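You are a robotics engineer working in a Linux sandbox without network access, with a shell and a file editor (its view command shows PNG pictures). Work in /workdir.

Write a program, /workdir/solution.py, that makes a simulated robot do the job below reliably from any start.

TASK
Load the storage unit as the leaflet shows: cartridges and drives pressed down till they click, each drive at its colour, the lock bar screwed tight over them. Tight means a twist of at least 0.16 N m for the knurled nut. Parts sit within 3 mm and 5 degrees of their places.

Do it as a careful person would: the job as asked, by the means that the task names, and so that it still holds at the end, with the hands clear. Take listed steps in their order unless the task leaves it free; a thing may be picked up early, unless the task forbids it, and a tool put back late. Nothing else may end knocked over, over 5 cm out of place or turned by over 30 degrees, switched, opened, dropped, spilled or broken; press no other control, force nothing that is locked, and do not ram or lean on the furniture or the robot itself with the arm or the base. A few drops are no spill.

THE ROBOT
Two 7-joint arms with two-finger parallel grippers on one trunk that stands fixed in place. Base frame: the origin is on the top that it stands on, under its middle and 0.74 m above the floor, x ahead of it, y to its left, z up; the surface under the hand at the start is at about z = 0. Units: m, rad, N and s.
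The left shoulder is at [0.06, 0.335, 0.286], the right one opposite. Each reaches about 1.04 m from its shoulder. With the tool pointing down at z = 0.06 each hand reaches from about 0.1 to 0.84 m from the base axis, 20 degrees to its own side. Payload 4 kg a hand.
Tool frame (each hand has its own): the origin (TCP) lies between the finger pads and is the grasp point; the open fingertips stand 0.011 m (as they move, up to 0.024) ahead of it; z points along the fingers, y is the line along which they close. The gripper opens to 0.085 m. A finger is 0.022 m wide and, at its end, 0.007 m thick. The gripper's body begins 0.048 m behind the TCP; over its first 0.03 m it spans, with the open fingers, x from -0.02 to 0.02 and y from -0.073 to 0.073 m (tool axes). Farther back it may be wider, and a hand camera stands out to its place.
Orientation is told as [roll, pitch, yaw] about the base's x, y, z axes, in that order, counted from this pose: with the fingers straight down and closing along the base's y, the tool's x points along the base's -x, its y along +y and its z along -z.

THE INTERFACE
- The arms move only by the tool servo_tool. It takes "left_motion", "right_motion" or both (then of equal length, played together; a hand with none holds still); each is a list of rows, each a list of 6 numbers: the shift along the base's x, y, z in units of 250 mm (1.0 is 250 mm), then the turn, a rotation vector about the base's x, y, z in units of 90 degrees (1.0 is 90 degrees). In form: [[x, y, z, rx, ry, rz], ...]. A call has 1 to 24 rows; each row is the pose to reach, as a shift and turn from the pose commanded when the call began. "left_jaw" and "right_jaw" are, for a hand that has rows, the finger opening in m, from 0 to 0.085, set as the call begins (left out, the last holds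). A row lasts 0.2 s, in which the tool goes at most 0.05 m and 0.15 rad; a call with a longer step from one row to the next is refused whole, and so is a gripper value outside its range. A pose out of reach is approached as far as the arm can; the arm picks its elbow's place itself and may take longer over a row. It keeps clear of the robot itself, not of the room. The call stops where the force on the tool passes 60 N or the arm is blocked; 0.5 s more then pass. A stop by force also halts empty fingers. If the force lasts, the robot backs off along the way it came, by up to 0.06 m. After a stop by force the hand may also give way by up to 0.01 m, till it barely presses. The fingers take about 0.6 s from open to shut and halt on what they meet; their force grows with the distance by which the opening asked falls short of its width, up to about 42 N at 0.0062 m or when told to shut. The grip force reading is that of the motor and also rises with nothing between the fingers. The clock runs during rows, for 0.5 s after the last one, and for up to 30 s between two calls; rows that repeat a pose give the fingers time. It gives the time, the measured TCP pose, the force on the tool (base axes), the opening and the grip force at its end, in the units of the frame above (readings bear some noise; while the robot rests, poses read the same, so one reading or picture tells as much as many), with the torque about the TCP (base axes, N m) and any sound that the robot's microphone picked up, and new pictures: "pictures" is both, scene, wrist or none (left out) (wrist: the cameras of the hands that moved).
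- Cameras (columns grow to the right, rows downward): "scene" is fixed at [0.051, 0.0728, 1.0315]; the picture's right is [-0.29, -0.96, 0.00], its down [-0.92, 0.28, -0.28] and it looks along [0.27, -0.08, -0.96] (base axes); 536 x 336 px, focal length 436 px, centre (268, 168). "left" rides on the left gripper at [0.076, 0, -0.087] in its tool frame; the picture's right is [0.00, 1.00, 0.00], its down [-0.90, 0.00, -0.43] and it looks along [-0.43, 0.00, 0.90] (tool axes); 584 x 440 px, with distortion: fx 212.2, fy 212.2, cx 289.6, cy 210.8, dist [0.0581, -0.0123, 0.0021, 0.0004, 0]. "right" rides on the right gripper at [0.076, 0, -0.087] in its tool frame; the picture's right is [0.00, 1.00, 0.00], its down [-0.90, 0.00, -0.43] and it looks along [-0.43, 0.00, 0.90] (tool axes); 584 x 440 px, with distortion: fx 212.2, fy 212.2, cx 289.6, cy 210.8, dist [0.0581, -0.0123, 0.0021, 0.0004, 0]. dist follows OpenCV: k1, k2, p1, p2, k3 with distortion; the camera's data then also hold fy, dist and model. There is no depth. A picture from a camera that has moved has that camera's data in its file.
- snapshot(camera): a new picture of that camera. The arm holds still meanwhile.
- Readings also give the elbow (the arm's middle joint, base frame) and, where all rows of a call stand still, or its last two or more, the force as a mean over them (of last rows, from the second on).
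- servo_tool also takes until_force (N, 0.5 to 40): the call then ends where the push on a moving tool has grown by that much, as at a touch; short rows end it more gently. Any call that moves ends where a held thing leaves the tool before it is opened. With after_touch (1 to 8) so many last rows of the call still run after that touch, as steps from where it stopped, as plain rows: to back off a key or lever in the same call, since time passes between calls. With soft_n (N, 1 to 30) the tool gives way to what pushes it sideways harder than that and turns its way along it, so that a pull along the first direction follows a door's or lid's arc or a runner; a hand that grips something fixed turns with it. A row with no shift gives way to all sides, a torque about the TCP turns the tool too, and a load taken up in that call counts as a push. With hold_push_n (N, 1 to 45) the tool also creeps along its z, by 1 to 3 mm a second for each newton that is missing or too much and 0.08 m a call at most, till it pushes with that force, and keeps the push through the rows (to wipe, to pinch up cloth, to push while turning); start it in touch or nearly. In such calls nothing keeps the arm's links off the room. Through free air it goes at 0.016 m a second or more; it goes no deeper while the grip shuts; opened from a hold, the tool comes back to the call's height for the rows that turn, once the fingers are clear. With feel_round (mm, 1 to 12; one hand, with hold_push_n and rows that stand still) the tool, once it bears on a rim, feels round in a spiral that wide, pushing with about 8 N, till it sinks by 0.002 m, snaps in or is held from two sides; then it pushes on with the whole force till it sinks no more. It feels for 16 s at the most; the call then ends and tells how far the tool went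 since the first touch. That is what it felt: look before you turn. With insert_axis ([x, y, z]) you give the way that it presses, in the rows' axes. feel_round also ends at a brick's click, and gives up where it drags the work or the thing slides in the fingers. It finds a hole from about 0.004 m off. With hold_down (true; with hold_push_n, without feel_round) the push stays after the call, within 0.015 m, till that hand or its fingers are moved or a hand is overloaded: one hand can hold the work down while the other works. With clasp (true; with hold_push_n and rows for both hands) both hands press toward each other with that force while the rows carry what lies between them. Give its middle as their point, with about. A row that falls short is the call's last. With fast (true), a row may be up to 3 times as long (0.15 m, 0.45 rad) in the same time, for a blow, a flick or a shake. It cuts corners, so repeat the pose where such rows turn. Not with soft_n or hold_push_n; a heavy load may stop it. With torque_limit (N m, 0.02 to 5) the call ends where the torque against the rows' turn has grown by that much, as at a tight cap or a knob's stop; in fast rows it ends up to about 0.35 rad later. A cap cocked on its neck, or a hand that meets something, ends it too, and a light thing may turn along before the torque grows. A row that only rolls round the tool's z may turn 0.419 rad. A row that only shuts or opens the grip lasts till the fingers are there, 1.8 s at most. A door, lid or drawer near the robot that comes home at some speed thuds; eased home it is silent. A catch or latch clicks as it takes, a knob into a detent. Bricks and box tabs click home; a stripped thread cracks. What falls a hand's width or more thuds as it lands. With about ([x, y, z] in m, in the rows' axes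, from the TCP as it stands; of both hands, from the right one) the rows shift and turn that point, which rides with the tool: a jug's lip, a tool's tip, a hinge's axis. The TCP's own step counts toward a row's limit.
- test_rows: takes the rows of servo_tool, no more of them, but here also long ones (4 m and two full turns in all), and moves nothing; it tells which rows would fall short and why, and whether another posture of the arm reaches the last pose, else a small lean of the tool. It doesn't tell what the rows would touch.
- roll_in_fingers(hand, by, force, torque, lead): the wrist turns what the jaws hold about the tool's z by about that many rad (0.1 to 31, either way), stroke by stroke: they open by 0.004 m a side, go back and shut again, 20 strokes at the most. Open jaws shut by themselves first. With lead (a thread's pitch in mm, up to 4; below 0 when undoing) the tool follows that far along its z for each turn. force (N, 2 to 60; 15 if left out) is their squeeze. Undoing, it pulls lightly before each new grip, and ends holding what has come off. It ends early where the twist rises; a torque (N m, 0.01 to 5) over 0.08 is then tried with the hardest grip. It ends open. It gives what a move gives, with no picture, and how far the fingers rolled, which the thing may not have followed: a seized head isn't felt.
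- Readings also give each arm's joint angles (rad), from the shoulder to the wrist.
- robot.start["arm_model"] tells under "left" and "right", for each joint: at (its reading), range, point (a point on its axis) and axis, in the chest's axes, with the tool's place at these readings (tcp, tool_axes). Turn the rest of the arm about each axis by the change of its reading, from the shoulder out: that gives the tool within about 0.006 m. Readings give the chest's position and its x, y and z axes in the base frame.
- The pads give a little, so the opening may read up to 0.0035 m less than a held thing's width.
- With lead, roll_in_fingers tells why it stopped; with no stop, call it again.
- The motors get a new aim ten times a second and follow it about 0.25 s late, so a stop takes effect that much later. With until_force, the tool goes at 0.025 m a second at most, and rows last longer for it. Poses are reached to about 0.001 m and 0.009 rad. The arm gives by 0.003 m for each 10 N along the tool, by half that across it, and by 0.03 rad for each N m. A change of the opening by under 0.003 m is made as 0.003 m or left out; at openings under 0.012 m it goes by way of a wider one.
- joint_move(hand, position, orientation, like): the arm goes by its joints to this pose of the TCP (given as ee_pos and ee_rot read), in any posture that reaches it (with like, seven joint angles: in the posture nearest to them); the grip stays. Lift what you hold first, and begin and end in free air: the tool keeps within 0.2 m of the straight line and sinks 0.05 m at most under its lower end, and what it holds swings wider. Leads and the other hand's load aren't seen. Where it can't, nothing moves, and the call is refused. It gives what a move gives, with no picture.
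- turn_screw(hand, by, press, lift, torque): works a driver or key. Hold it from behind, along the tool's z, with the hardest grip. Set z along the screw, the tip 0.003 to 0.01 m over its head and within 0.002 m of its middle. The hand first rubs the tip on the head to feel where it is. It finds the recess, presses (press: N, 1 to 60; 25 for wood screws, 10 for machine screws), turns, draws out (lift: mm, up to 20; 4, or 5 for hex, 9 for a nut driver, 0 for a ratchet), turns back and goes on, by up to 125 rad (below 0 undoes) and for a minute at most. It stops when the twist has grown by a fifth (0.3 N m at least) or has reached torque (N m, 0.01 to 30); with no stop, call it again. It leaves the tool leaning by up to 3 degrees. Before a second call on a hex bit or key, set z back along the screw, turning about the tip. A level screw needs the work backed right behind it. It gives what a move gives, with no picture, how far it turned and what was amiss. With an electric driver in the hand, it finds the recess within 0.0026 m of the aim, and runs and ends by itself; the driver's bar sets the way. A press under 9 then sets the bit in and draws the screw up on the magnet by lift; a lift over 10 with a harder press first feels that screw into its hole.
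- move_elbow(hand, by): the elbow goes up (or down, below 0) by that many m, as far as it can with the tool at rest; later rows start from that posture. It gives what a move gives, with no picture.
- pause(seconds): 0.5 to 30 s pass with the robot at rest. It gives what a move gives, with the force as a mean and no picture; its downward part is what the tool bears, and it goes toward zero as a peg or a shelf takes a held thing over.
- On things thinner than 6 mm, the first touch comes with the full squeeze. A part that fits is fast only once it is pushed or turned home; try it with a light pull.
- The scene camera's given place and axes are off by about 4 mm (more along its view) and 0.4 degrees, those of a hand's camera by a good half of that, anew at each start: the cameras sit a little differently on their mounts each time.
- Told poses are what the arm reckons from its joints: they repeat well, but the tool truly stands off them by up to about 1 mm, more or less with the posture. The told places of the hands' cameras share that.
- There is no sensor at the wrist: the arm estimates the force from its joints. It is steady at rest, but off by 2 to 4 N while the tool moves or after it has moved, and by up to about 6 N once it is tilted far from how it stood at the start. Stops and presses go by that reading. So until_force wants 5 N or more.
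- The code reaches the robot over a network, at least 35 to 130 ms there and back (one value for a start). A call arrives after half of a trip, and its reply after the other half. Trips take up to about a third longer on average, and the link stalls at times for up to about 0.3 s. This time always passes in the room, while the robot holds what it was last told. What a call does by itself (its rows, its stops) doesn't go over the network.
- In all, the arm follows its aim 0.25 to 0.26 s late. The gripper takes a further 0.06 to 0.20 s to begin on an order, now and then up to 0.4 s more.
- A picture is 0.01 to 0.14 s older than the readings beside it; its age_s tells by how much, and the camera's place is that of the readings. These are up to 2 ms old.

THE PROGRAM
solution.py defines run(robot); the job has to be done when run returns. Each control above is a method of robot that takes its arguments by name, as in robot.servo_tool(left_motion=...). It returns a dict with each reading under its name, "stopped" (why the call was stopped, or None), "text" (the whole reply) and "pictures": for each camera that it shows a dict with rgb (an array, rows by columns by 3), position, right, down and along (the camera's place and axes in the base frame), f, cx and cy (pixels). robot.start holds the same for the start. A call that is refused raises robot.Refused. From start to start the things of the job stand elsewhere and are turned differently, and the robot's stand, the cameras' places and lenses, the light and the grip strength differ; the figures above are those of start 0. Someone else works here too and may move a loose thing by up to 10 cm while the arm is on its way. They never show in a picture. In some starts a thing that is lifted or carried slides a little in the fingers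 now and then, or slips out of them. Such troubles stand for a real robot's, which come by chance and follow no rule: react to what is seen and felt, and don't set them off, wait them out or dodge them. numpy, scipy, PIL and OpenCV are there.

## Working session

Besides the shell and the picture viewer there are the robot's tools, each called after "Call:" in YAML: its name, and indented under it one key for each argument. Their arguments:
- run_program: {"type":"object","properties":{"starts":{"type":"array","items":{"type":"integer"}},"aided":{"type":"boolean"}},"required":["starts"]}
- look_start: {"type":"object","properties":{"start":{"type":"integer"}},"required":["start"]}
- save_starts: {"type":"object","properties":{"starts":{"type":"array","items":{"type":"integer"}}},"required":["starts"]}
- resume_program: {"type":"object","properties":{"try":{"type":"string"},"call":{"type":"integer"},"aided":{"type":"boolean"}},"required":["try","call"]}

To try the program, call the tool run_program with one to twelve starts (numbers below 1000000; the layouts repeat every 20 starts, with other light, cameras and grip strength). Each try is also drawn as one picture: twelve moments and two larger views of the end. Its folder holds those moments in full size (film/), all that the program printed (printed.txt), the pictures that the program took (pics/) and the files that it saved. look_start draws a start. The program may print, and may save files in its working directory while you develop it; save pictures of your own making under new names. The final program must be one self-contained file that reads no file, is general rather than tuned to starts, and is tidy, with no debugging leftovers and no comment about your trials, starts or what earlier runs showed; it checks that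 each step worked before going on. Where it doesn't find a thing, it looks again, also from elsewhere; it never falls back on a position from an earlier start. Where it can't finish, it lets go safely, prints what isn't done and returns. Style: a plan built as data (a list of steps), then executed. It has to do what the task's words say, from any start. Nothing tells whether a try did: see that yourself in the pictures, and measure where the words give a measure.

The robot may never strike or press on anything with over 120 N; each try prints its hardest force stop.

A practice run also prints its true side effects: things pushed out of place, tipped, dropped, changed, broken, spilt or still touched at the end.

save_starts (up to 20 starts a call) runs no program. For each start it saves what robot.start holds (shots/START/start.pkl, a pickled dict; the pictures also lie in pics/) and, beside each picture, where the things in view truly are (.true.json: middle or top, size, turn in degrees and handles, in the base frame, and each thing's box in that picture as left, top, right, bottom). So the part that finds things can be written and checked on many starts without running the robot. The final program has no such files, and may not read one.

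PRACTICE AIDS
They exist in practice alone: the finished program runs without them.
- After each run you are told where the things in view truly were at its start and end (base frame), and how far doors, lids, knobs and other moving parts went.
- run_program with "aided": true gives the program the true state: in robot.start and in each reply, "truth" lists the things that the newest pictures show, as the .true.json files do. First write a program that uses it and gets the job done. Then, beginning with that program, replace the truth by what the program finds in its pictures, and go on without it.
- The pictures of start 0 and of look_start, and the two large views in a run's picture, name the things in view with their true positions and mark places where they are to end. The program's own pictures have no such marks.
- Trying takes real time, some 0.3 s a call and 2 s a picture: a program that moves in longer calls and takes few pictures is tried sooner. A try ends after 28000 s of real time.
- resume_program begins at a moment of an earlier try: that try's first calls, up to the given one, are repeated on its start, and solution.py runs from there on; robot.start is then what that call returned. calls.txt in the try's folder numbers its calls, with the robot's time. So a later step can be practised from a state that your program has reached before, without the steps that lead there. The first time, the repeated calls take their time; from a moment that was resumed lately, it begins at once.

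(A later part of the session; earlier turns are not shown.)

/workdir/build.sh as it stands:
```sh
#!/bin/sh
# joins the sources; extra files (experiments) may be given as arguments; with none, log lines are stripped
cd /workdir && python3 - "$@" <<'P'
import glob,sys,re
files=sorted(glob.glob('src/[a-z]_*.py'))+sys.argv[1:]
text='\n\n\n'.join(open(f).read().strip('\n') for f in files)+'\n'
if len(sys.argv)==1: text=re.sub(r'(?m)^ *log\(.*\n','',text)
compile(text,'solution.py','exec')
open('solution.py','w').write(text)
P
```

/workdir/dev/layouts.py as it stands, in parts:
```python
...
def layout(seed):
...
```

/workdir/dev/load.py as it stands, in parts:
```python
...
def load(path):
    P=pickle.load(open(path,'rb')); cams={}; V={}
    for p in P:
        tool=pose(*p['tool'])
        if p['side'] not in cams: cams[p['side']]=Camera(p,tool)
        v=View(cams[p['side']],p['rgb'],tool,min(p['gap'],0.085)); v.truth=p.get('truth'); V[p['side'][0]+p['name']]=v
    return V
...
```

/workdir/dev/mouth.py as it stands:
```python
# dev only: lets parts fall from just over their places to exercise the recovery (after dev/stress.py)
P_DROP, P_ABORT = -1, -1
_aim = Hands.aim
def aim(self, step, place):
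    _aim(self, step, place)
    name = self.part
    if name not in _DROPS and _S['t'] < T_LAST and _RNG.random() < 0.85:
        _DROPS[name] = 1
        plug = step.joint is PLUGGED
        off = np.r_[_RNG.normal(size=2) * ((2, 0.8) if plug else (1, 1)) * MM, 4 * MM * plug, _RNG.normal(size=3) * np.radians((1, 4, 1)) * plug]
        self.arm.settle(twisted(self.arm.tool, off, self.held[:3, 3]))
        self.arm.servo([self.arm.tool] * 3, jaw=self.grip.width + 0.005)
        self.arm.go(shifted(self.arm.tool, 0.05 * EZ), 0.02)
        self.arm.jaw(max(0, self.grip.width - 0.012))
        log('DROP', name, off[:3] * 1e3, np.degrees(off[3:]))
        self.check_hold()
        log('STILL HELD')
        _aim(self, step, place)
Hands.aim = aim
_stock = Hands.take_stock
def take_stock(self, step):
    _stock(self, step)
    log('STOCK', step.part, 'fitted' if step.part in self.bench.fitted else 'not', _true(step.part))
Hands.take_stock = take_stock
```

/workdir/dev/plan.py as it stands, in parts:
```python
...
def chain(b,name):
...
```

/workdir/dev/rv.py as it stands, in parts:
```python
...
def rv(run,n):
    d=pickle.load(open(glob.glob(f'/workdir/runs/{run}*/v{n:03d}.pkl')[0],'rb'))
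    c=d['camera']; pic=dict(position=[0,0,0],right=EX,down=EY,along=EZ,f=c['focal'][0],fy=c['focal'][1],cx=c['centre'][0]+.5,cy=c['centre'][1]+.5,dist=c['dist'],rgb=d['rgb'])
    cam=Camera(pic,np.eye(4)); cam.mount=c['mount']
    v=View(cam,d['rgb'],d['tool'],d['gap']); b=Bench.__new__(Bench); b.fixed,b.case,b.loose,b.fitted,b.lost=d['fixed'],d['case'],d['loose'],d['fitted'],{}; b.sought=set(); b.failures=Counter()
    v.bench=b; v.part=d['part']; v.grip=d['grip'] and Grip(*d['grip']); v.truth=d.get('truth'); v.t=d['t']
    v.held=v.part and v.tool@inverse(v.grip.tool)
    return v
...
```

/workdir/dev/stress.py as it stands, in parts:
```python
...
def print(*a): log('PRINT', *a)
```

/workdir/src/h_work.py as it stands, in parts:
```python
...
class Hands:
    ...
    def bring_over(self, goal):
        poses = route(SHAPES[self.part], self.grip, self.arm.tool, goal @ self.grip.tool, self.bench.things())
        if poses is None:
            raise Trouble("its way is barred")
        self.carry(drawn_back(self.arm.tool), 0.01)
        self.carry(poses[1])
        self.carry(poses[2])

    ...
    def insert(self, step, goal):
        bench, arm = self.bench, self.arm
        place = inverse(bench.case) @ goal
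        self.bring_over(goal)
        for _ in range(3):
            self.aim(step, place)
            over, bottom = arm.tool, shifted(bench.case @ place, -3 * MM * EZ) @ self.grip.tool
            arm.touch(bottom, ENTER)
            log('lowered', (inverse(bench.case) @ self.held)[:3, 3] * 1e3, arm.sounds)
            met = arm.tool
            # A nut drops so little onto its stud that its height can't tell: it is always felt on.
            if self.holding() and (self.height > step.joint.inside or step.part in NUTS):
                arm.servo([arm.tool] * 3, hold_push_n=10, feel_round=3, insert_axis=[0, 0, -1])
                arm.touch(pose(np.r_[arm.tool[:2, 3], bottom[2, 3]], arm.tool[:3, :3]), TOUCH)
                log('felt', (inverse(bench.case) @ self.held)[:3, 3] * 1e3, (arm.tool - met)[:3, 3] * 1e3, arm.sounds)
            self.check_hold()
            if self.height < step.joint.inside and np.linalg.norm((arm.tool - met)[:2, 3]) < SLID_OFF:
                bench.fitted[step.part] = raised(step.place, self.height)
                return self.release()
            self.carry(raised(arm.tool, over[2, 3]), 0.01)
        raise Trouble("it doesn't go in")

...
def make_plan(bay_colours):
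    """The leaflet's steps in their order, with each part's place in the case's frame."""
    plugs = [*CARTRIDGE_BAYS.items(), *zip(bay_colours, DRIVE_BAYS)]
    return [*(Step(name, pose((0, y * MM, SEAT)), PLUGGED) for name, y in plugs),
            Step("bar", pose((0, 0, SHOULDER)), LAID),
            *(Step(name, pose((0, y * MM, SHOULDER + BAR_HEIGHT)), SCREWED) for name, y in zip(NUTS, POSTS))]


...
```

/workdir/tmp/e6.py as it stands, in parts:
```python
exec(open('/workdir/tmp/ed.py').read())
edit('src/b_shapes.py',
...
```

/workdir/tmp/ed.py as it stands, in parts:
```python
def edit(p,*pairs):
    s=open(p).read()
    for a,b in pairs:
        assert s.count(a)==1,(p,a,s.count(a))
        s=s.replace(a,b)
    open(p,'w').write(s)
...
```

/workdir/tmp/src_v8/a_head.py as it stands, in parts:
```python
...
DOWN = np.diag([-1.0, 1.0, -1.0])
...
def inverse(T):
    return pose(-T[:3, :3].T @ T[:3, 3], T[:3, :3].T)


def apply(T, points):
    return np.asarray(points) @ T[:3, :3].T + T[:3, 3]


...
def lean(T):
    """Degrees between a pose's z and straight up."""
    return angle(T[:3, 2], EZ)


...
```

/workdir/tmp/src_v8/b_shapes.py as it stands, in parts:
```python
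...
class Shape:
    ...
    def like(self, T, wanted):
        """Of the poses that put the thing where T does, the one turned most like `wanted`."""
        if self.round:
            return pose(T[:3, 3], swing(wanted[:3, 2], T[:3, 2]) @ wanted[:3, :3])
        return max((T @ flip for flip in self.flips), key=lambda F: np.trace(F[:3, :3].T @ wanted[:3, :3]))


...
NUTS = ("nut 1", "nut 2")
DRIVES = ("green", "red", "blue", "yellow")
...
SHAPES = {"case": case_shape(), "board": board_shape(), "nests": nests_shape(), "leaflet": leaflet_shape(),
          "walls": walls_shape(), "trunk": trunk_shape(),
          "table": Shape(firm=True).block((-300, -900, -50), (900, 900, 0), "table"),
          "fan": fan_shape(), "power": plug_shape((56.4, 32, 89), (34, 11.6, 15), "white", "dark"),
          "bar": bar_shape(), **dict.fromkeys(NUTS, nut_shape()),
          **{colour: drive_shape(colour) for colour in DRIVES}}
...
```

```bash
cd /workdir; grep -v guess runs/037_start405/log.txt | cut -c1-200 | head -80; wc -l tmp/bp9.txt
```

```text
612s c14 p3 refresh blue 3 [0.197 -1.4 0.000] 0.000 0.861 0.896 True
612s c14 p3 refresh nut 1 3 [-2.0 -0.277 0.000] 0.000 0.965 0.960 True
612s c14 p3 search green [[0.290 -0.045 0.114] 45.0]
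612s c14 p3 refresh blue 3 [0.001 -0.004 0.000] 0.000 0.863 0.899 True
612s c14 p3 refresh nut 1 3 [0.073 -0.016 -0.000] 0.000 0.978 0.973 True
612s c14 p3 refresh green 2 [-0.133 -0.212 -0.323] 45.3 0.944 0.949 False
632s c16 p3 move green right fit  [1 0] 2.0 0.082 [0.000 0.000 90.7] lift 0.247
635s c19 p5 case [1.4 2.9 0.348] 0.410 -0.251 0.892
635s c19 p5 refresh blue 2 [2.7 1.3 -0.000] 0.000 0.388 0.399 True
635s c19 p5 search blue [[0.308 0.088 0.067] 1.0]
635s c19 p5 refresh nut 1 2 [2.5 4.8 -0.000] 0.000 0.994 0.987 True
635s c19 p5 refresh green 2 [1.1 1.2 1.1] 45.3 0.873 0.899 False
653s c24 p5 reach False [0.488 -0.618 -0.216]
654s c25 p5 gap 74.0 73.8
660s c29 p6 hold green [0.075 0.151 -1.1] [0.014 0.026 0.042] 0.976
660s c29 p6 case [-0.530 -3.6 -0.099] 0.312 -0.300 0.967
660s c29 p6 aim 64.1 0.339
665s c34 p7 hold green [-0.096 0.049 -0.056] [-0.003 -0.082 0.037] 0.966
665s c34 p7 case [0.043 0.062 0.130] 0.442 -0.168 0.975
665s c34 p7 aim 0.943 0.623
670s c39 p7 lowered [-0.721 33.7 84.9] 
688s c41 p7 felt [-1.5 31.7 84.4] [0.100 -3.1 -0.500] 
690s c43 p8 hold green [-9.9 0.008 -1.1] [0.005 -7.4 0.021] 0.944
690s c43 p8 case [0.022 0.271 0.023] 0.465 -0.256 0.909
690s c43 p8 aim 2.5 8.0
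697s c47 p9 hold green [0.186 0.037 -0.045] [-0.023 0.113 0.021] 0.902
697s c47 p9 case [-0.364 -0.127 -0.078] 0.387 -0.193 1.0
697s c47 p9 aim 34.6 0.089
700s c51 p10 hold green [-0.305 0.011 -0.106] [-0.009 -0.238 0.019] 0.967
700s c51 p10 case [-0.462 0.136 -0.142] 0.245 -0.300 0.985
700s c51 p10 aim 0.238 0.215
705s c56 p10 lowered [-2.4 34.2 85.0] 
724s c58 p10 felt [-0.469 32.2 84.2] [2.7 -2.1 -0.800] 
725s c60 p11 hold green [-4.6 -0.011 -1.5] [-0.003 -3.6 0.031] 0.956
725s c60 p11 case [0.165 0.011 -0.094] 0.151 -0.246 0.979
725s c60 p11 aim 2.0 5.2
729s c64 p12 hold green [-0.015 -0.016 0.086] [0.012 0.016 0.027] 0.937
729s c64 p12 case [-0.460 -0.082 -0.082] 0.069 -0.367 0.994
729s c64 p12 aim 35.1 0.468
734s c69 p13 hold green [-0.009 0.022 -0.102] [-0.013 -0.051 0.027] 0.946
734s c69 p13 case [0.112 -0.207 -0.058] 0.011 -0.140 0.963
734s c69 p13 aim 0.432 0.585
739s c74 p13 lowered [-2.3 33.6 84.8] 
750s c75 p13 STOP stopped in row 3 (right hand): it sank and bears again, or is held from two sides; the commanded pose is now the measured one [0.308 -0.050 0.173] [0.299 -0.391 0.627] [-0.800 -0.100
751s c76 p13 felt [1.2 35.2 84.7] [5.2 0.100 -0.200] 
752s c77 p13 PRINT green: it doesn't go in
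760s c81 p14 hold green [-3.9 0.009 0.701] [0.044 -2.5 0.020] 0.758
767s c84 p14 set down [0.019 0.256 -7.1]
797s c98 p17 case [-1.2 -0.417 0.083] 0.094 -0.214 0.947
808s c100 p17 move green right fit  [1 0] 2.2 0.082 [0.000 0.000 90.7] lift 0.277
811s c103 p19 refresh green 2 [-1.8 0.062 -4.0] 0.000 0.893 0.964 True
818s c108 p19 reach False [-0.734 -0.084 -0.058]
820s c109 p19 gap 74.0 73.8
828s c113 p20 hold green [0.941 -0.106 1.3] [0.177 0.390 -0.028] 0.970
828s c113 p20 case [0.566 -0.253 0.011] 0.105 -0.355 0.986
828s c113 p20 aim 90.2 0.722
833s c118 p21 hold green [-0.187 -0.073 -0.156] [0.088 -0.181 -0.018] 0.974
833s c118 p21 case [-0.178 0.235 0.151] 0.256 -0.207 0.904
833s c118 p21 aim 1.1 0.502
840s c123 p21 lowered [-0.029 36.4 16.4] 
849s c129 p22 case [-0.447 0.258 -0.215] 0.041 -0.228 0.909
854s c132 p22 pressed 30 0.879 [snap ]
87 tmp/bp9.txt
```

```bash
cd /workdir && cat dev/rv.py; cat > tmp/q405.py <<'E'
exec(open('/workdir/dev/rv.py').read())
for n in (6,7,8,9,10,12,13,14,20,21):
    d=pickle.load(open(f'/workdir/runs/037_start405/v{n:03d}.pkl','rb'))
    t=d['truth']; t=t['things'] if isinstance(t,dict) else t
    g=[x for x in t if 'green' in x['name']]; c=[x for x in t if 'case' in x['name']]
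    held=d['tool']@inverse(d['grip'][0])
    print(n,'tool',d['tool'][:3,3]*1e3,np.degrees(Rotation.from_matrix(d['tool'][:3,:3]@DOWN).as_euler('xyz')),'held mid',apply(held,SHAPES['green'].middle)*1e3,round(lean(held),2),'case',d['case'][:3,3]*1e3)
    print('    ',[{k:v for k,v in x.items() if k in('centre','tilt','turn','yaw')} for x in g+c])
print(g)
E
python3 tmp/q405.py; grep -c . tmp/bp9.txt; grep -E "NONE|LOOP|Error" tmp/bp9.txt | cut -c1-200; grep -E "NONE|LOOP|Error" tmp/lay9.txt | cut -c1-200; grep -c '^#' tmp/lay9.txt
```

```text
def log(*a): pass
exec(open('/workdir/dev/load.py').read())
def rv(run,n):
    d=pickle.load(open(glob.glob(f'/workdir/runs/{run}*/v{n:03d}.pkl')[0],'rb'))
    c=d['camera']; pic=dict(position=[0,0,0],right=EX,down=EY,along=EZ,f=c['focal'][0],fy=c['focal'][1],cx=c['centre'][0]+.5,cy=c['centre'][1]+.5,dist=c['dist'],rgb=d['rgb'])
    cam=Camera(pic,np.eye(4)); cam.mount=c['mount']
    v=View(cam,d['rgb'],d['tool'],d['gap']); b=Bench.__new__(Bench); b.fixed,b.case,b.loose,b.fitted,b.lost=d['fixed'],d['case'],d['loose'],d['fitted'],{}; b.sought=set(); b.failures=Counter()
    v.bench=b; v.part=d['part']; v.grip=d['grip'] and Grip(*d['grip']); v.truth=d.get('truth'); v.t=d['t']
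    v.held=v.part and v.tool@inverse(v.grip.tool)
    return v
def show(v,sc=2,gamma=0.75,crop=None,extra=None,only=False):
    th=v.bench.things(); items=[(SHAPES[v.part],v.held)] if v.part else []
    if extra is not None: items=extra
    im=overlay(v,items+([] if only else [t for t in th if len(t[0].edges)]),th+items,sc,gamma)[::-1,::-1]
    if crop: x0,y0,x1,y1=crop; im=im[y0*sc:y1*sc,x0*sc:x1*sc]
    return np.ascontiguousarray(im)
def sheet(ims,cols,path='/workdir/tmp/a.png'):
    h=max(i.shape[0] for i in ims); w=max(i.shape[1] for i in ims); ims=[np.pad(i,((0,h-i.shape[0]),(0,w-i.shape[1]),(0,0))) for i in ims]
    ims+=[ims[0]*0]*(-len(ims)%cols); cv2.imwrite(path,np.vstack([np.hstack(ims[i:i+cols]) for i in range(0,len(ims),cols)]))
6 tool [305.8 -43.7 247.6] [  0.115  -0.344 -89.668] held mid [305.866 -43.896 214.942] 0.36 case [307.017 -76.726   0.41 ]
     [{'centre': [0.305, -0.044, 0.217], 'yaw': -90.0, 'tilt': 1}, {'centre': [0.305, -0.08, 0.078], 'yaw': -90.0, 'tilt': 0}]
7 tool [304.5 -46.5 184.1] [ -0.401  -0.401 -89.668] held mid [304.445 -46.672 152.501] 0.56 case [306.488 -80.285   0.312]
     [{'centre': [0.304, -0.046, 0.153], 'yaw': -90.0, 'tilt': 1}, {'centre': [0.305, -0.08, 0.078], 'yaw': -90.0, 'tilt': 0}]
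8 tool [305.7 -50.8 182.6] [  0.229   0.115 -86.287] held mid [306.03  -50.679 151.058] 0.23 case [306.531 -80.223   0.442]
     [{'centre': [0.305, -0.053, 0.152], 'yaw': -86.0, 'tilt': 8}, {'centre': [0.305, -0.08, 0.078], 'yaw': -90.0, 'tilt': 0}]
9 tool [305.5 -48.8 217.5] [ -0.      7.391 -89.496] held mid [305.711 -47.179 186.554] 0.04 case [306.553 -79.952   0.465]
     [{'centre': [0.305, -0.047, 0.188], 'yaw': -89.0, 'tilt': 0}, {'centre': [0.305, -0.08, 0.078], 'yaw': -90.0, 'tilt': 0}]
10 tool [304.1 -48.4 182.8] [ -0.      7.391 -89.496] held mid [304.327 -46.714 151.922] 0.07 case [306.189 -80.079   0.387]
     [{'centre': [0.304, -0.047, 0.153], 'yaw': -89.0, 'tilt': 0}, {'centre': [0.305, -0.08, 0.078], 'yaw': -90.0, 'tilt': 0}]
12 tool [303.9 -49.3 217.1] [ -0.401  11.23  -89.496] held mid [303.907 -46.789 187.183] 0.39 case [305.892 -79.932   0.151]
     [{'centre': [0.304, -0.047, 0.188], 'yaw': -89.0, 'tilt': 1}, {'centre': [0.305, -0.08, 0.078], 'yaw': -90.0, 'tilt': 0}]
13 tool [303.3 -49.6 182.1] [ -0.401  11.23  -89.897] held mid [303.325 -47.103 152.095] 0.41 case [305.431 -80.013   0.069]
     [{'centre': [0.303, -0.047, 0.153], 'yaw': -90.0, 'tilt': 1}, {'centre': [0.305, -0.08, 0.078], 'yaw': -90.0, 'tilt': 0}]
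14 tool [ 325.6 -461.6  275.1] [  0.     11.516 -89.725] held mid [ 325.84  -458.93   245.208] 0.3 case [305.543 -80.22    0.011]
     [{'centre': [0.325, -0.459, 0.247], 'yaw': -90.0, 'tilt': 4}, {'centre': [0.305, -0.08, 0.078], 'yaw': -90.0, 'tilt': 0}]
20 tool [305.3 -44.5 276.1] [ -0.115   0.057 -89.897] held mid [305.235 -44.467 243.442] 0.13 case [304.316 -80.638   0.094]
     [{'centre': [0.306, -0.043, 0.243], 'yaw': -90.0, 'tilt': 1}, {'centre': [0.305, -0.08, 0.078], 'yaw': -90.0, 'tilt': 0}]
21 tool [305.2 -46.  186. ] [  0.115  -0.688 -90.298] held mid [305.341 -45.862 152.074] 0.3 case [304.882 -80.891   0.105]
     [{'centre': [0.306, -0.045, 0.153], 'yaw': -90.0, 'tilt': 1}, {'centre': [0.305, -0.08, 0.078], 'yaw': -90.0, 'tilt': 0}]
[{'name': 'green drive caddy', 'centre': [0.306, -0.045, 0.153], 'size': [0.015, 0.074, 0.116], 'yaw': -90.0, 'tilt': 1, 'foot_top_z': [0.094, 0.211]}]
87
102:193 s0.77 nut 2 at [-38. -67.  93.] lean1 | shove l None m0.00 tilt28/28 yaw105/105 to [-47. -70.  93.] lean1 7.0s | NONE 19.6s
45
```

```bash
cd /workdir; grep -n "def like" -A14 src/b_shapes.py; grep -n "flips" src/*.py; grep -n "move.goal\|\.goal" src/*.py; cat tmp/lay9.txt | grep -v '^#' | cut -c1-220 | head -20; diff <(cut -d' ' -f1 tmp/bp9.txt | sort) <(cat tmp/bp0.txt tmp/bp1.txt | cut -d' ' -f1 | sort) | head; grep -E "NONE|LOOP" tmp/bp0.txt tmp/bp1.txt | cut -c1-200; grep -oE "[0-9.]+s( |$)" tmp/bp9.txt | sort -n | tail -5
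```

```text
102:    def like(self, T, wanted):
103-        """Of the poses that put the thing where T does, the one turned most like `wanted`."""
104-        if self.round:
105-            return pose(T[:3, 3], swing(wanted[:3, 2], T[:3, 2]) @ wanted[:3, :3])
106-        return max((T @ flip for flip in self.flips), key=lambda F: np.trace(F[:3, :3].T @ wanted[:3, :3]))
107-
108-
109-def spokes(count):
110-    t = np.arange(count) * 2 * np.pi / count
111-    return np.c_[np.cos(t), np.sin(t), 0 * t]
112-
113-
114-HALF_TURN = pose(axes=turn(EZ, 180))
115-
116-
src/b_shapes.py:9:    def __init__(self, rests=(), flips=(), firm=False):
src/b_shapes.py:11:        self.flips = [np.eye(4), *flips]    # poses that it is symmetric under
src/b_shapes.py:106:        return max((T @ flip for flip in self.flips), key=lambda F: np.trace(F[:3, :3].T @ wanted[:3, :3]))
src/b_shapes.py:123:    shape = Shape(rests=(np.eye(3), turn(EX, 90), turn(EY, 90)), flips=[HALF_TURN])
src/b_shapes.py:174:    shape = Shape(rests=(np.eye(3), turn(EY, 90)), flips=[HALF_TURN, overturned(10), overturned(10) @ HALF_TURN])
src/b_shapes.py:185:                  flips=[pose(axes=turn(EZ, a)) for a in range(45, 360, 45)])
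src/g_moves.py:74:            for arm in bench.arms for grip in grips for flip in shape.flips if flip[2, 2] > 0]
src/g_moves.py:173:    T = bench.loose[name] = max((bench.loose[name] @ flip for flip in shape.flips), key=lambda F: round(F[2, 2], 3))
src/g_moves.py:183:            if all(differ(shape, move.goal, goal, 0.03, 20) for goal in tried + [T]):
src/g_moves.py:184:                tried.append(move.goal)
src/g_moves.py:185:                later.loose = {**bench.loose, name: move.goal}
src/h_work.py:60:            log('move', name, arm.side, move.purpose, (move.goal[:3, 3], lean(move.goal)) if move.purpose != 'fit' else '', grip.kind, grip.merit, grip.opening, grip.tool[:3, 3] * 1e3, 'lift', move.poses[2][2, 3])
src/h_work.py:110:        self.bench.lose(name, apply(move.goal, SHAPES[name].middle))
src/h_work.py:229:                return self.insert(step, move.goal)
src/h_work.py:230:            self.set_down(move.goal)
0 [ 0.355 -0.03 ] fan at [ 122. -110.   19.] lean90 | set down r (0, 90) m2.38 tilt0/0 yaw-132/-90 to [ 120. -380.   19.] lean90 4.3s | set down r (1, -45) m2.26 tilt45/45 yaw90/30 to [ 120. -380.   58.] lean0 2.1s | fit
1 [ 0.305 -0.03 ] fan at [122. -66.  19.] lean90 | set down r (0, 90) m2.36 tilt0/0 yaw-169/-90 to [ 120. -380.   19.] lean90 4.0s | set down r (1, -45) m2.26 tilt45/45 yaw90/60 to [ 120. -380.   58.] lean0 1.9s | fit r 
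2 [ 0.355 -0.08 ] fan at [ 117. -100.   19.] lean90 | set down r (0, 90) m2.38 tilt0/0 yaw-47/-90 to [ 120. -380.   19.] lean90 4.1s | set down r (1, -45) m2.26 tilt45/45 yaw90/30 to [ 120. -380.   58.] lean0 2.1s | fit 
5 [0.355 0.02 ] power at [  14. -342.   22.] lean90 | set down r (1, -90) m2.38 tilt0/0 yaw-159/-90 to [  20. -380.   22.] lean90 3.1s | set down r (1, -60) m2.30 tilt30/60 yaw-90/-60 to [ 100. -380.   58.] lean0 1.7s | 
5 [0.355 0.02 ] fan at [111. -80.  19.] lean90 | set down r (1, -90) m2.33 tilt0/0 yaw-137/-90 to [ 120. -380.   19.] lean90 3.4s | set down r (1, -60) m2.25 tilt30/60 yaw-90/-90 to [ 120. -380.   58.] lean0 1.8s | fit r
7 [ 0.355 -0.03 ] fan at [ 114. -119.   19.] lean90 | set down r (0, 90) m2.32 tilt0/0 yaw-85/-90 to [ 120. -380.   19.] lean90 4.1s | set down r (1, -45) m2.26 tilt45/45 yaw90/30 to [ 120. -380.   58.] lean0 2.0s | fit 
8 [ 0.355 -0.08 ] fan at [ 121. -102.   19.] lean90 | set down r (1, -75) m2.34 tilt15/15 yaw-29/-90 to [ 120. -380.   19.] lean90 2.5s | set down r (1, -60) m2.25 tilt30/60 yaw-90/-90 to [ 120. -380.   58.] lean0 1.2s |
10 [0.355 0.02 ] power at [ 115. -328.   22.] lean90 | set down r (1, -90) m2.38 tilt0/0 yaw-179/-90 to [ 120. -380.   22.] lean90 3.0s | set down r (1, -60) m2.30 tilt30/60 yaw-90/-60 to [-120.  -80.   58.] lean0 1.6s |
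13 [0.355 0.02 ] fan at [123. -91.  19.] lean90 | set down r (0, 90) m2.38 tilt0/0 yaw-143/-90 to [ 120. -380.   19.] lean90 2.9s | set down r (1, -45) m2.26 tilt45/45 yaw90/30 to [ 120. -380.   58.] lean0 1.5s | fit r (
21 [0.305 0.02 ] nut 2 at [-186.  282.    7.] lean0 | shove l None m0.00 tilt40/40 yaw165/165 to [-214.  176.    7.] lean0 31.7s | fit r (0, 0) m1.69 tilt0/0 yaw0/-90 0.4s
23 [ 0.305 -0.03 ] power at [  85. -347.   22.] lean90 | set down r (0, 90) m2.38 tilt0/0 yaw-24/-90 to [  80. -380.   22.] lean90 3.1s | set down r (1, -60) m2.30 tilt30/60 yaw90/60 to [  80. -380.   58.] lean0 1.4s | f
23 [ 0.305 -0.03 ] fan at [ 117. -118.   19.] lean90 | set down r (1, -90) m2.38 tilt0/0 yaw-175/-90 to [ 120. -380.   19.] lean90 3.4s | set down r (1, -60) m2.25 tilt30/60 yaw-90/-90 to [ 120. -380.   58.] lean0 1.4s |
26 [ 0.355 -0.08 ] fan at [116. -68.  19.] lean90 | set down r (1, -105) m2.28 tilt15/15 yaw-120/-90 to [ 120. -380.   19.] lean90 2.5s | set down r (1, -60) m2.25 tilt30/60 yaw-90/-90 to [ 120. -380.   58.] lean0 1.3s |
29 [ 0.355 -0.13 ] fan at [120. -61.  19.] lean90 | set down r (1, -90) m2.38 tilt0/0 yaw-18/-90 to [ 120. -380.   19.] lean90 2.5s | set down r (1, -60) m2.25 tilt30/60 yaw-90/-90 to [ 120. -380.   58.] lean0 1.1s | fit
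30 [ 0.305 -0.13 ] power at [ 107. -327.   22.] lean90 | set down r (1, -90) m2.38 tilt0/0 yaw178/-90 to [ 100. -380.   22.] lean90 4.3s | set down r (1, -45) m2.24 tilt45/45 yaw-90/-90 to [ 100. -380.   58.] lean0 2.2s 
36 [ 0.305 -0.13 ] fan at [ 93. -73.  19.] lean90 | shove r None m0.00 tilt20/20 yaw-30/-30 to [130.  -8.  19.] lean90 3.1s | set down l (5, -60) m1.28 tilt30/60 yaw84/90 to [120. 380.  58.] lean0 1.2s | fit l (1, 0) m2.
39 [ 0.355 -0.03 ] fan at [ 109. -111.   19.] lean90 | set down r (1, -90) m2.38 tilt0/0 yaw173/-90 to [ 100. -380.   19.] lean90 2.9s | set down r (1, -60) m2.25 tilt30/60 yaw-90/-90 to [ 120. -300.   58.] lean0 1.6s | 
39 [ 0.355 -0.03 ] nut 1 at [-229.  334.    7.] lean0 | shove l None m0.00 tilt40/40 yaw-165/-165 to [-198.  218.    7.] lean0 90.2s | fit r (13, 0) m1.74 tilt0/0 yaw-90/-90 0.5s
40 [ 0.355 -0.03 ] fan at [ 116. -129.   19.] lean90 | set down r (0, 90) m2.38 tilt0/0 yaw-50/-90 to [ 120. -380.   19.] lean90 3.4s | set down r (1, -45) m2.26 tilt45/45 yaw90/30 to [ 120. -380.   58.] lean0 2.0s | fit
41 [0.355 0.02 ] fan at [122. -72.  19.] lean90 | set down r (0, 75) m2.32 tilt15/15 yaw-115/-90 to [ 120. -380.   19.] lean90 4.0s | set down r (1, -45) m2.26 tilt45/45 yaw90/30 to [ 120. -380.   58.] lean0 2.2s | fit r
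tmp/bp0.txt:102:193 s0.77 nut 2 at [-38. -67.  93.] lean1 | NONE 3.9s
7.8s 
7.9s 
12.5s 
12.9s 
19.6s
```

```bash
cd /workdir && cat > tmp/e13.py <<'E'
exec(open('/workdir/tmp/ed.py').read())
edit('src/h_work.py',("""        place = inverse(bench.case) @ goal
        self.bring_over(goal)
""","""        place = SHAPES[step.part].like(step.place, inverse(bench.case) @ goal)
        self.bring_over(bench.case @ place)
"""))
E
python3 tmp/e13.py; grep -h -E "^(21|39) .*shove" tmp/lay0.txt tmp/lay1.txt tmp/l0.txt tmp/l1.txt | cut -c1-200; cat dev/plan.py; grep -n "def clearance" -A32 src/*.py
```

```text
21 [0.305 0.02 ] nut 2 at [-186.  282.    7.] lean0 | shove l None m0.00 tilt40/40 yaw135/135 to [-217.  166.    7.] lean0 36.6s | fit r (11, 0) m1.71 tilt0/0 yaw-105/-105 0.7s
39 [ 0.355 -0.03 ] nut 1 at [-229.  334.    7.] lean0 | shove l None m0.00 tilt40/40 yaw-165/-165 to [-198.  218.    7.] lean0 77.4s | fit r (13, 0) m1.74 tilt0/0 yaw-90/-90 0.4s
21 [0.305 0.02 ] nut 2 at [-186.  282.    7.] lean0 | shove l None m0.00 tilt40/40 yaw135/135 to [-217.  166.    7.] lean0 27.1s | fit r (11, 0) m1.71 tilt0/0 yaw-105/-105 0.4s
39 [ 0.355 -0.03 ] nut 1 at [-229.  334.    7.] lean0 | shove l None m0.00 tilt40/40 yaw-165/-165 to [-198.  218.    7.] lean0 67.0s | fit r (13, 0) m1.74 tilt0/0 yaw-90/-90 0.3s
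exec(open('/workdir/dev/rv.py').read())
class R: pass
def fresh(start):
    r=R(); r.start=pickle.load(open(f'/workdir/shots/{start%20}/start.pkl','rb')); return Bench(r)
def furnish(b):
    for arm in b.arms: arm.joints.room=[(SHAPES[name], b.fixed[name]) for name in ("walls", "leaflet", "table")]
def full(v,start):
    b=fresh(start)
    b.fixed,b.case,b.loose,b.fitted=v.bench.fixed,v.bench.case,dict(v.bench.loose),dict(v.bench.fitted); furnish(b)
    return b
def describe(b,name,m):
    T=b.loose[name]
    s=f'{m.purpose} {m.arm.side[0]} {m.grip.kind} m{m.grip.merit:.2f} tilt{180-lean(T@m.grip.tool):.0f}/{180-lean(m.goal@m.grip.tool):.0f} yaw{heading(T@m.grip.tool@pose(axes=DOWN)):.0f}/{heading(m.goal@m.grip.tool@pose(axes=DOWN)):.0f}'
    if m.purpose!='fit': s+=f' to {((apply(m.goal,SHAPES[name].middle)-b.case[:3,3])*1e3).round()} lean{lean(m.goal):.0f}'
    return s
def chain(b,name):
    step=[s for s in make_plan(DRIVES) if s.part==name][0]; line=f'{name} at {((b.middle(name)-b.case[:3,3])*1e3).round()} lean{lean(b.loose[name]):.0f}'
    for i in range(5):
        t0=time.time(); m=next(moves(b,name,step.place),None)
        if m is None: line+=f' | NONE {time.time()-t0:.1f}s'; break
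        line+=f' | {describe(b,name,m)} {time.time()-t0:.1f}s'
        if m.purpose=='fit': break
        b.loose[name]=m.goal
        if SHAPES[name].round and lean(m.goal)<40: b.loose[name]=pose(m.goal[:3,3]*(1,1,0)+BOARD_TOP*EZ)
    else: line+=' | LOOP'
    b.loose.pop(name); b.fitted[name]=step.place
    return line
src/b_shapes.py:324:def clearance(points, poses, things, enough=0.01):
src/b_shapes.py-325-    """For each pose of a set of points: their least distance to the things, up to `enough`; below 0 inside one."""
src/b_shapes.py-326-    poses, points = np.reshape(poses, (-1, 4, 4)), points.astype(np.float32)
src/b_shapes.py-327-    least = np.full(len(poses), enough)
src/b_shapes.py-328-    for (shape, T), first in itertools.product(things, range(0, len(poses), 200)):
src/b_shapes.py-329-        local = (inverse(T) @ poses[first:first + 200]).astype(np.float32)
src/b_shapes.py-330-        x, y, z = (local[:, :3, :3] @ points.T + local[:, :3, 3:]).transpose(1, 0, 2)
src/b_shapes.py-331-        (x0, y0, z0), (x1, y1, z1) = shape.low - enough, shape.high + enough
src/b_shapes.py-332-        near = np.nonzero((x > x0) & (x < x1) & (y > y0) & (y < y1) & (z > z0) & (z < z1))
src/b_shapes.py-333-        if len(near[0]):
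src/b_shapes.py-334-            local, distances = np.array([x[near], y[near], z[near]]), []
src/b_shapes.py-335-            for low, high in shape.boxes:
src/b_shapes.py-336-                d = np.maximum(low[:, None] - local, local - high[:, None])
src/b_shapes.py-337-                distances.append(np.linalg.norm(np.maximum(d, 0), axis=0) + np.minimum(d.max(0), 0))
src/b_shapes.py-338-            np.minimum.at(least, first + near[0], np.min(distances, axis=0))
src/b_shapes.py-339-    return least
src/b_shapes.py-340-
src/b_shapes.py-341-
src/b_shapes.py-342-def floor_under(points, things):
src/b_shapes.py-343-    """The height of the highest level surface under each point."""
src/b_shapes.py-344-    tops = np.zeros(len(points))
src/b_shapes.py-345-    above = np.c_[points[:, :2], np.full(len(points), 0.2)]
src/b_shapes.py-346-    for shape, T in things:
src/b_shapes.py-347-        if np.abs(T[2, :3]).max() > 0.995:
src/b_shapes.py-348-            tops = np.maximum(tops, 0.2 - ray_depth(apply(inverse(T), above), -T[2, :3], shape.boxes).min(0))
src/b_shapes.py-349-    return tops
src/b_shapes.py-350-
src/b_shapes.py-351-
```

```bash
cd /workdir && cat > tmp/prof39.py <<'E'
__name__='x'
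exec(open('/workdir/dev/layouts.py').read())
import cProfile,pstats
b=layout(39)
for step in make_plan(DRIVES):
    if step.part not in NUTS: b.loose.pop(step.part); b.fitted[step.part]=step.place
pr=cProfile.Profile(); pr.enable(); print(chain(b,'nut 1')); pr.disable()
pstats.Stats(pr).sort_stats('cumtime').print_stats(22)
E
OMP_NUM_THREADS=1 python3 tmp/prof39.py 2>&1 | cut -c1-170 | head -45
```

```text
nut 1 at [-229.  334.    7.] lean0 | shove l None m0.00 tilt40/40 yaw-165/-165 to [-198.  218.    7.] lean0 91.8s | fit r (13, 0) m1.74 tilt0/0 yaw-90/-90 0.4s
         24271090 function calls (24271084 primitive calls) in 92.130 seconds

   Ordered by: cumulative time
   List reduced from 260 to 22 due to restriction <22>

   ncalls  tottime  percall  cumtime  percall filename:lineno(function)
        1    0.004    0.004   92.163   92.163 <string>:16(chain)
        2    0.000    0.000   92.157   46.079 {built-in method builtins.next}
        4    0.021    0.005   92.157   23.039 /workdir/src/g_moves.py:170(moves)
        6    0.016    0.003   78.194   13.032 /workdir/src/g_moves.py:90(carries)
     6457   39.024    0.006   56.481    0.009 /workdir/src/b_shapes.py:324(clearance)
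      236    0.166    0.001   47.884    0.203 /workdir/src/g_moves.py:25(route)
      237    0.047    0.000   29.911    0.126 /workdir/src/d_arm.py:65(posture)
    41982    1.374    0.000   27.886    0.001 /workdir/src/d_arm.py:42(solve)
     1178    0.400    0.000   27.836    0.024 /workdir/src/d_arm.py:53(follow)
   104289    7.782    0.000   20.731    0.000 /workdir/src/d_arm.py:31(forward)
      167    0.080    0.000   12.362    0.074 /workdir/src/e_grips.py:21(with_room)
   988048    7.956    0.000    7.956    0.000 {Rodrigues}
    82168    7.483    0.000    7.483    0.000 {method 'nonzero' of 'numpy.ndarray' objects}
   872679    0.873    0.000    7.217    0.000 /workdir/src/a_head.py:36(rotation)
        2    0.001    0.001    6.463    3.232 /workdir/src/g_moves.py:144(shoves)
        1    0.004    0.004    6.076    6.076 /workdir/src/g_moves.py:100(slides_to_room)
     5163    0.561    0.000    4.148    0.001 /workdir/src/a_head.py:75(path_through)
```

```bash
cd /workdir && sed -e 's/^P_DROP, P_ABORT = -1, -1/P_DROP, P_ABORT, T_LAST, T_END = 0.3, 0.1, 2400, 2900/' -e 's/_RNG.random() < 0.85/_RNG.random() < (0.8 if name in NUTS else 0.5)/' dev/mouth.py > dev/mix.py && ./build.sh dev/hooks.py dev/stress.py dev/mix.py && rm -rf tmp/src_v9 && cp -r src tmp/src_v9; grep -c "over its place" runs/034_*/log.txt
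```

```text
runs/034_start400/log.txt:0
runs/034_start401/log.txt:0
runs/034_start402/log.txt:0
runs/034_start403/log.txt:0
runs/034_start404/log.txt:0
runs/034_start405/log.txt:0
runs/034_start406/log.txt:0
runs/034_start407/log.txt:0
```

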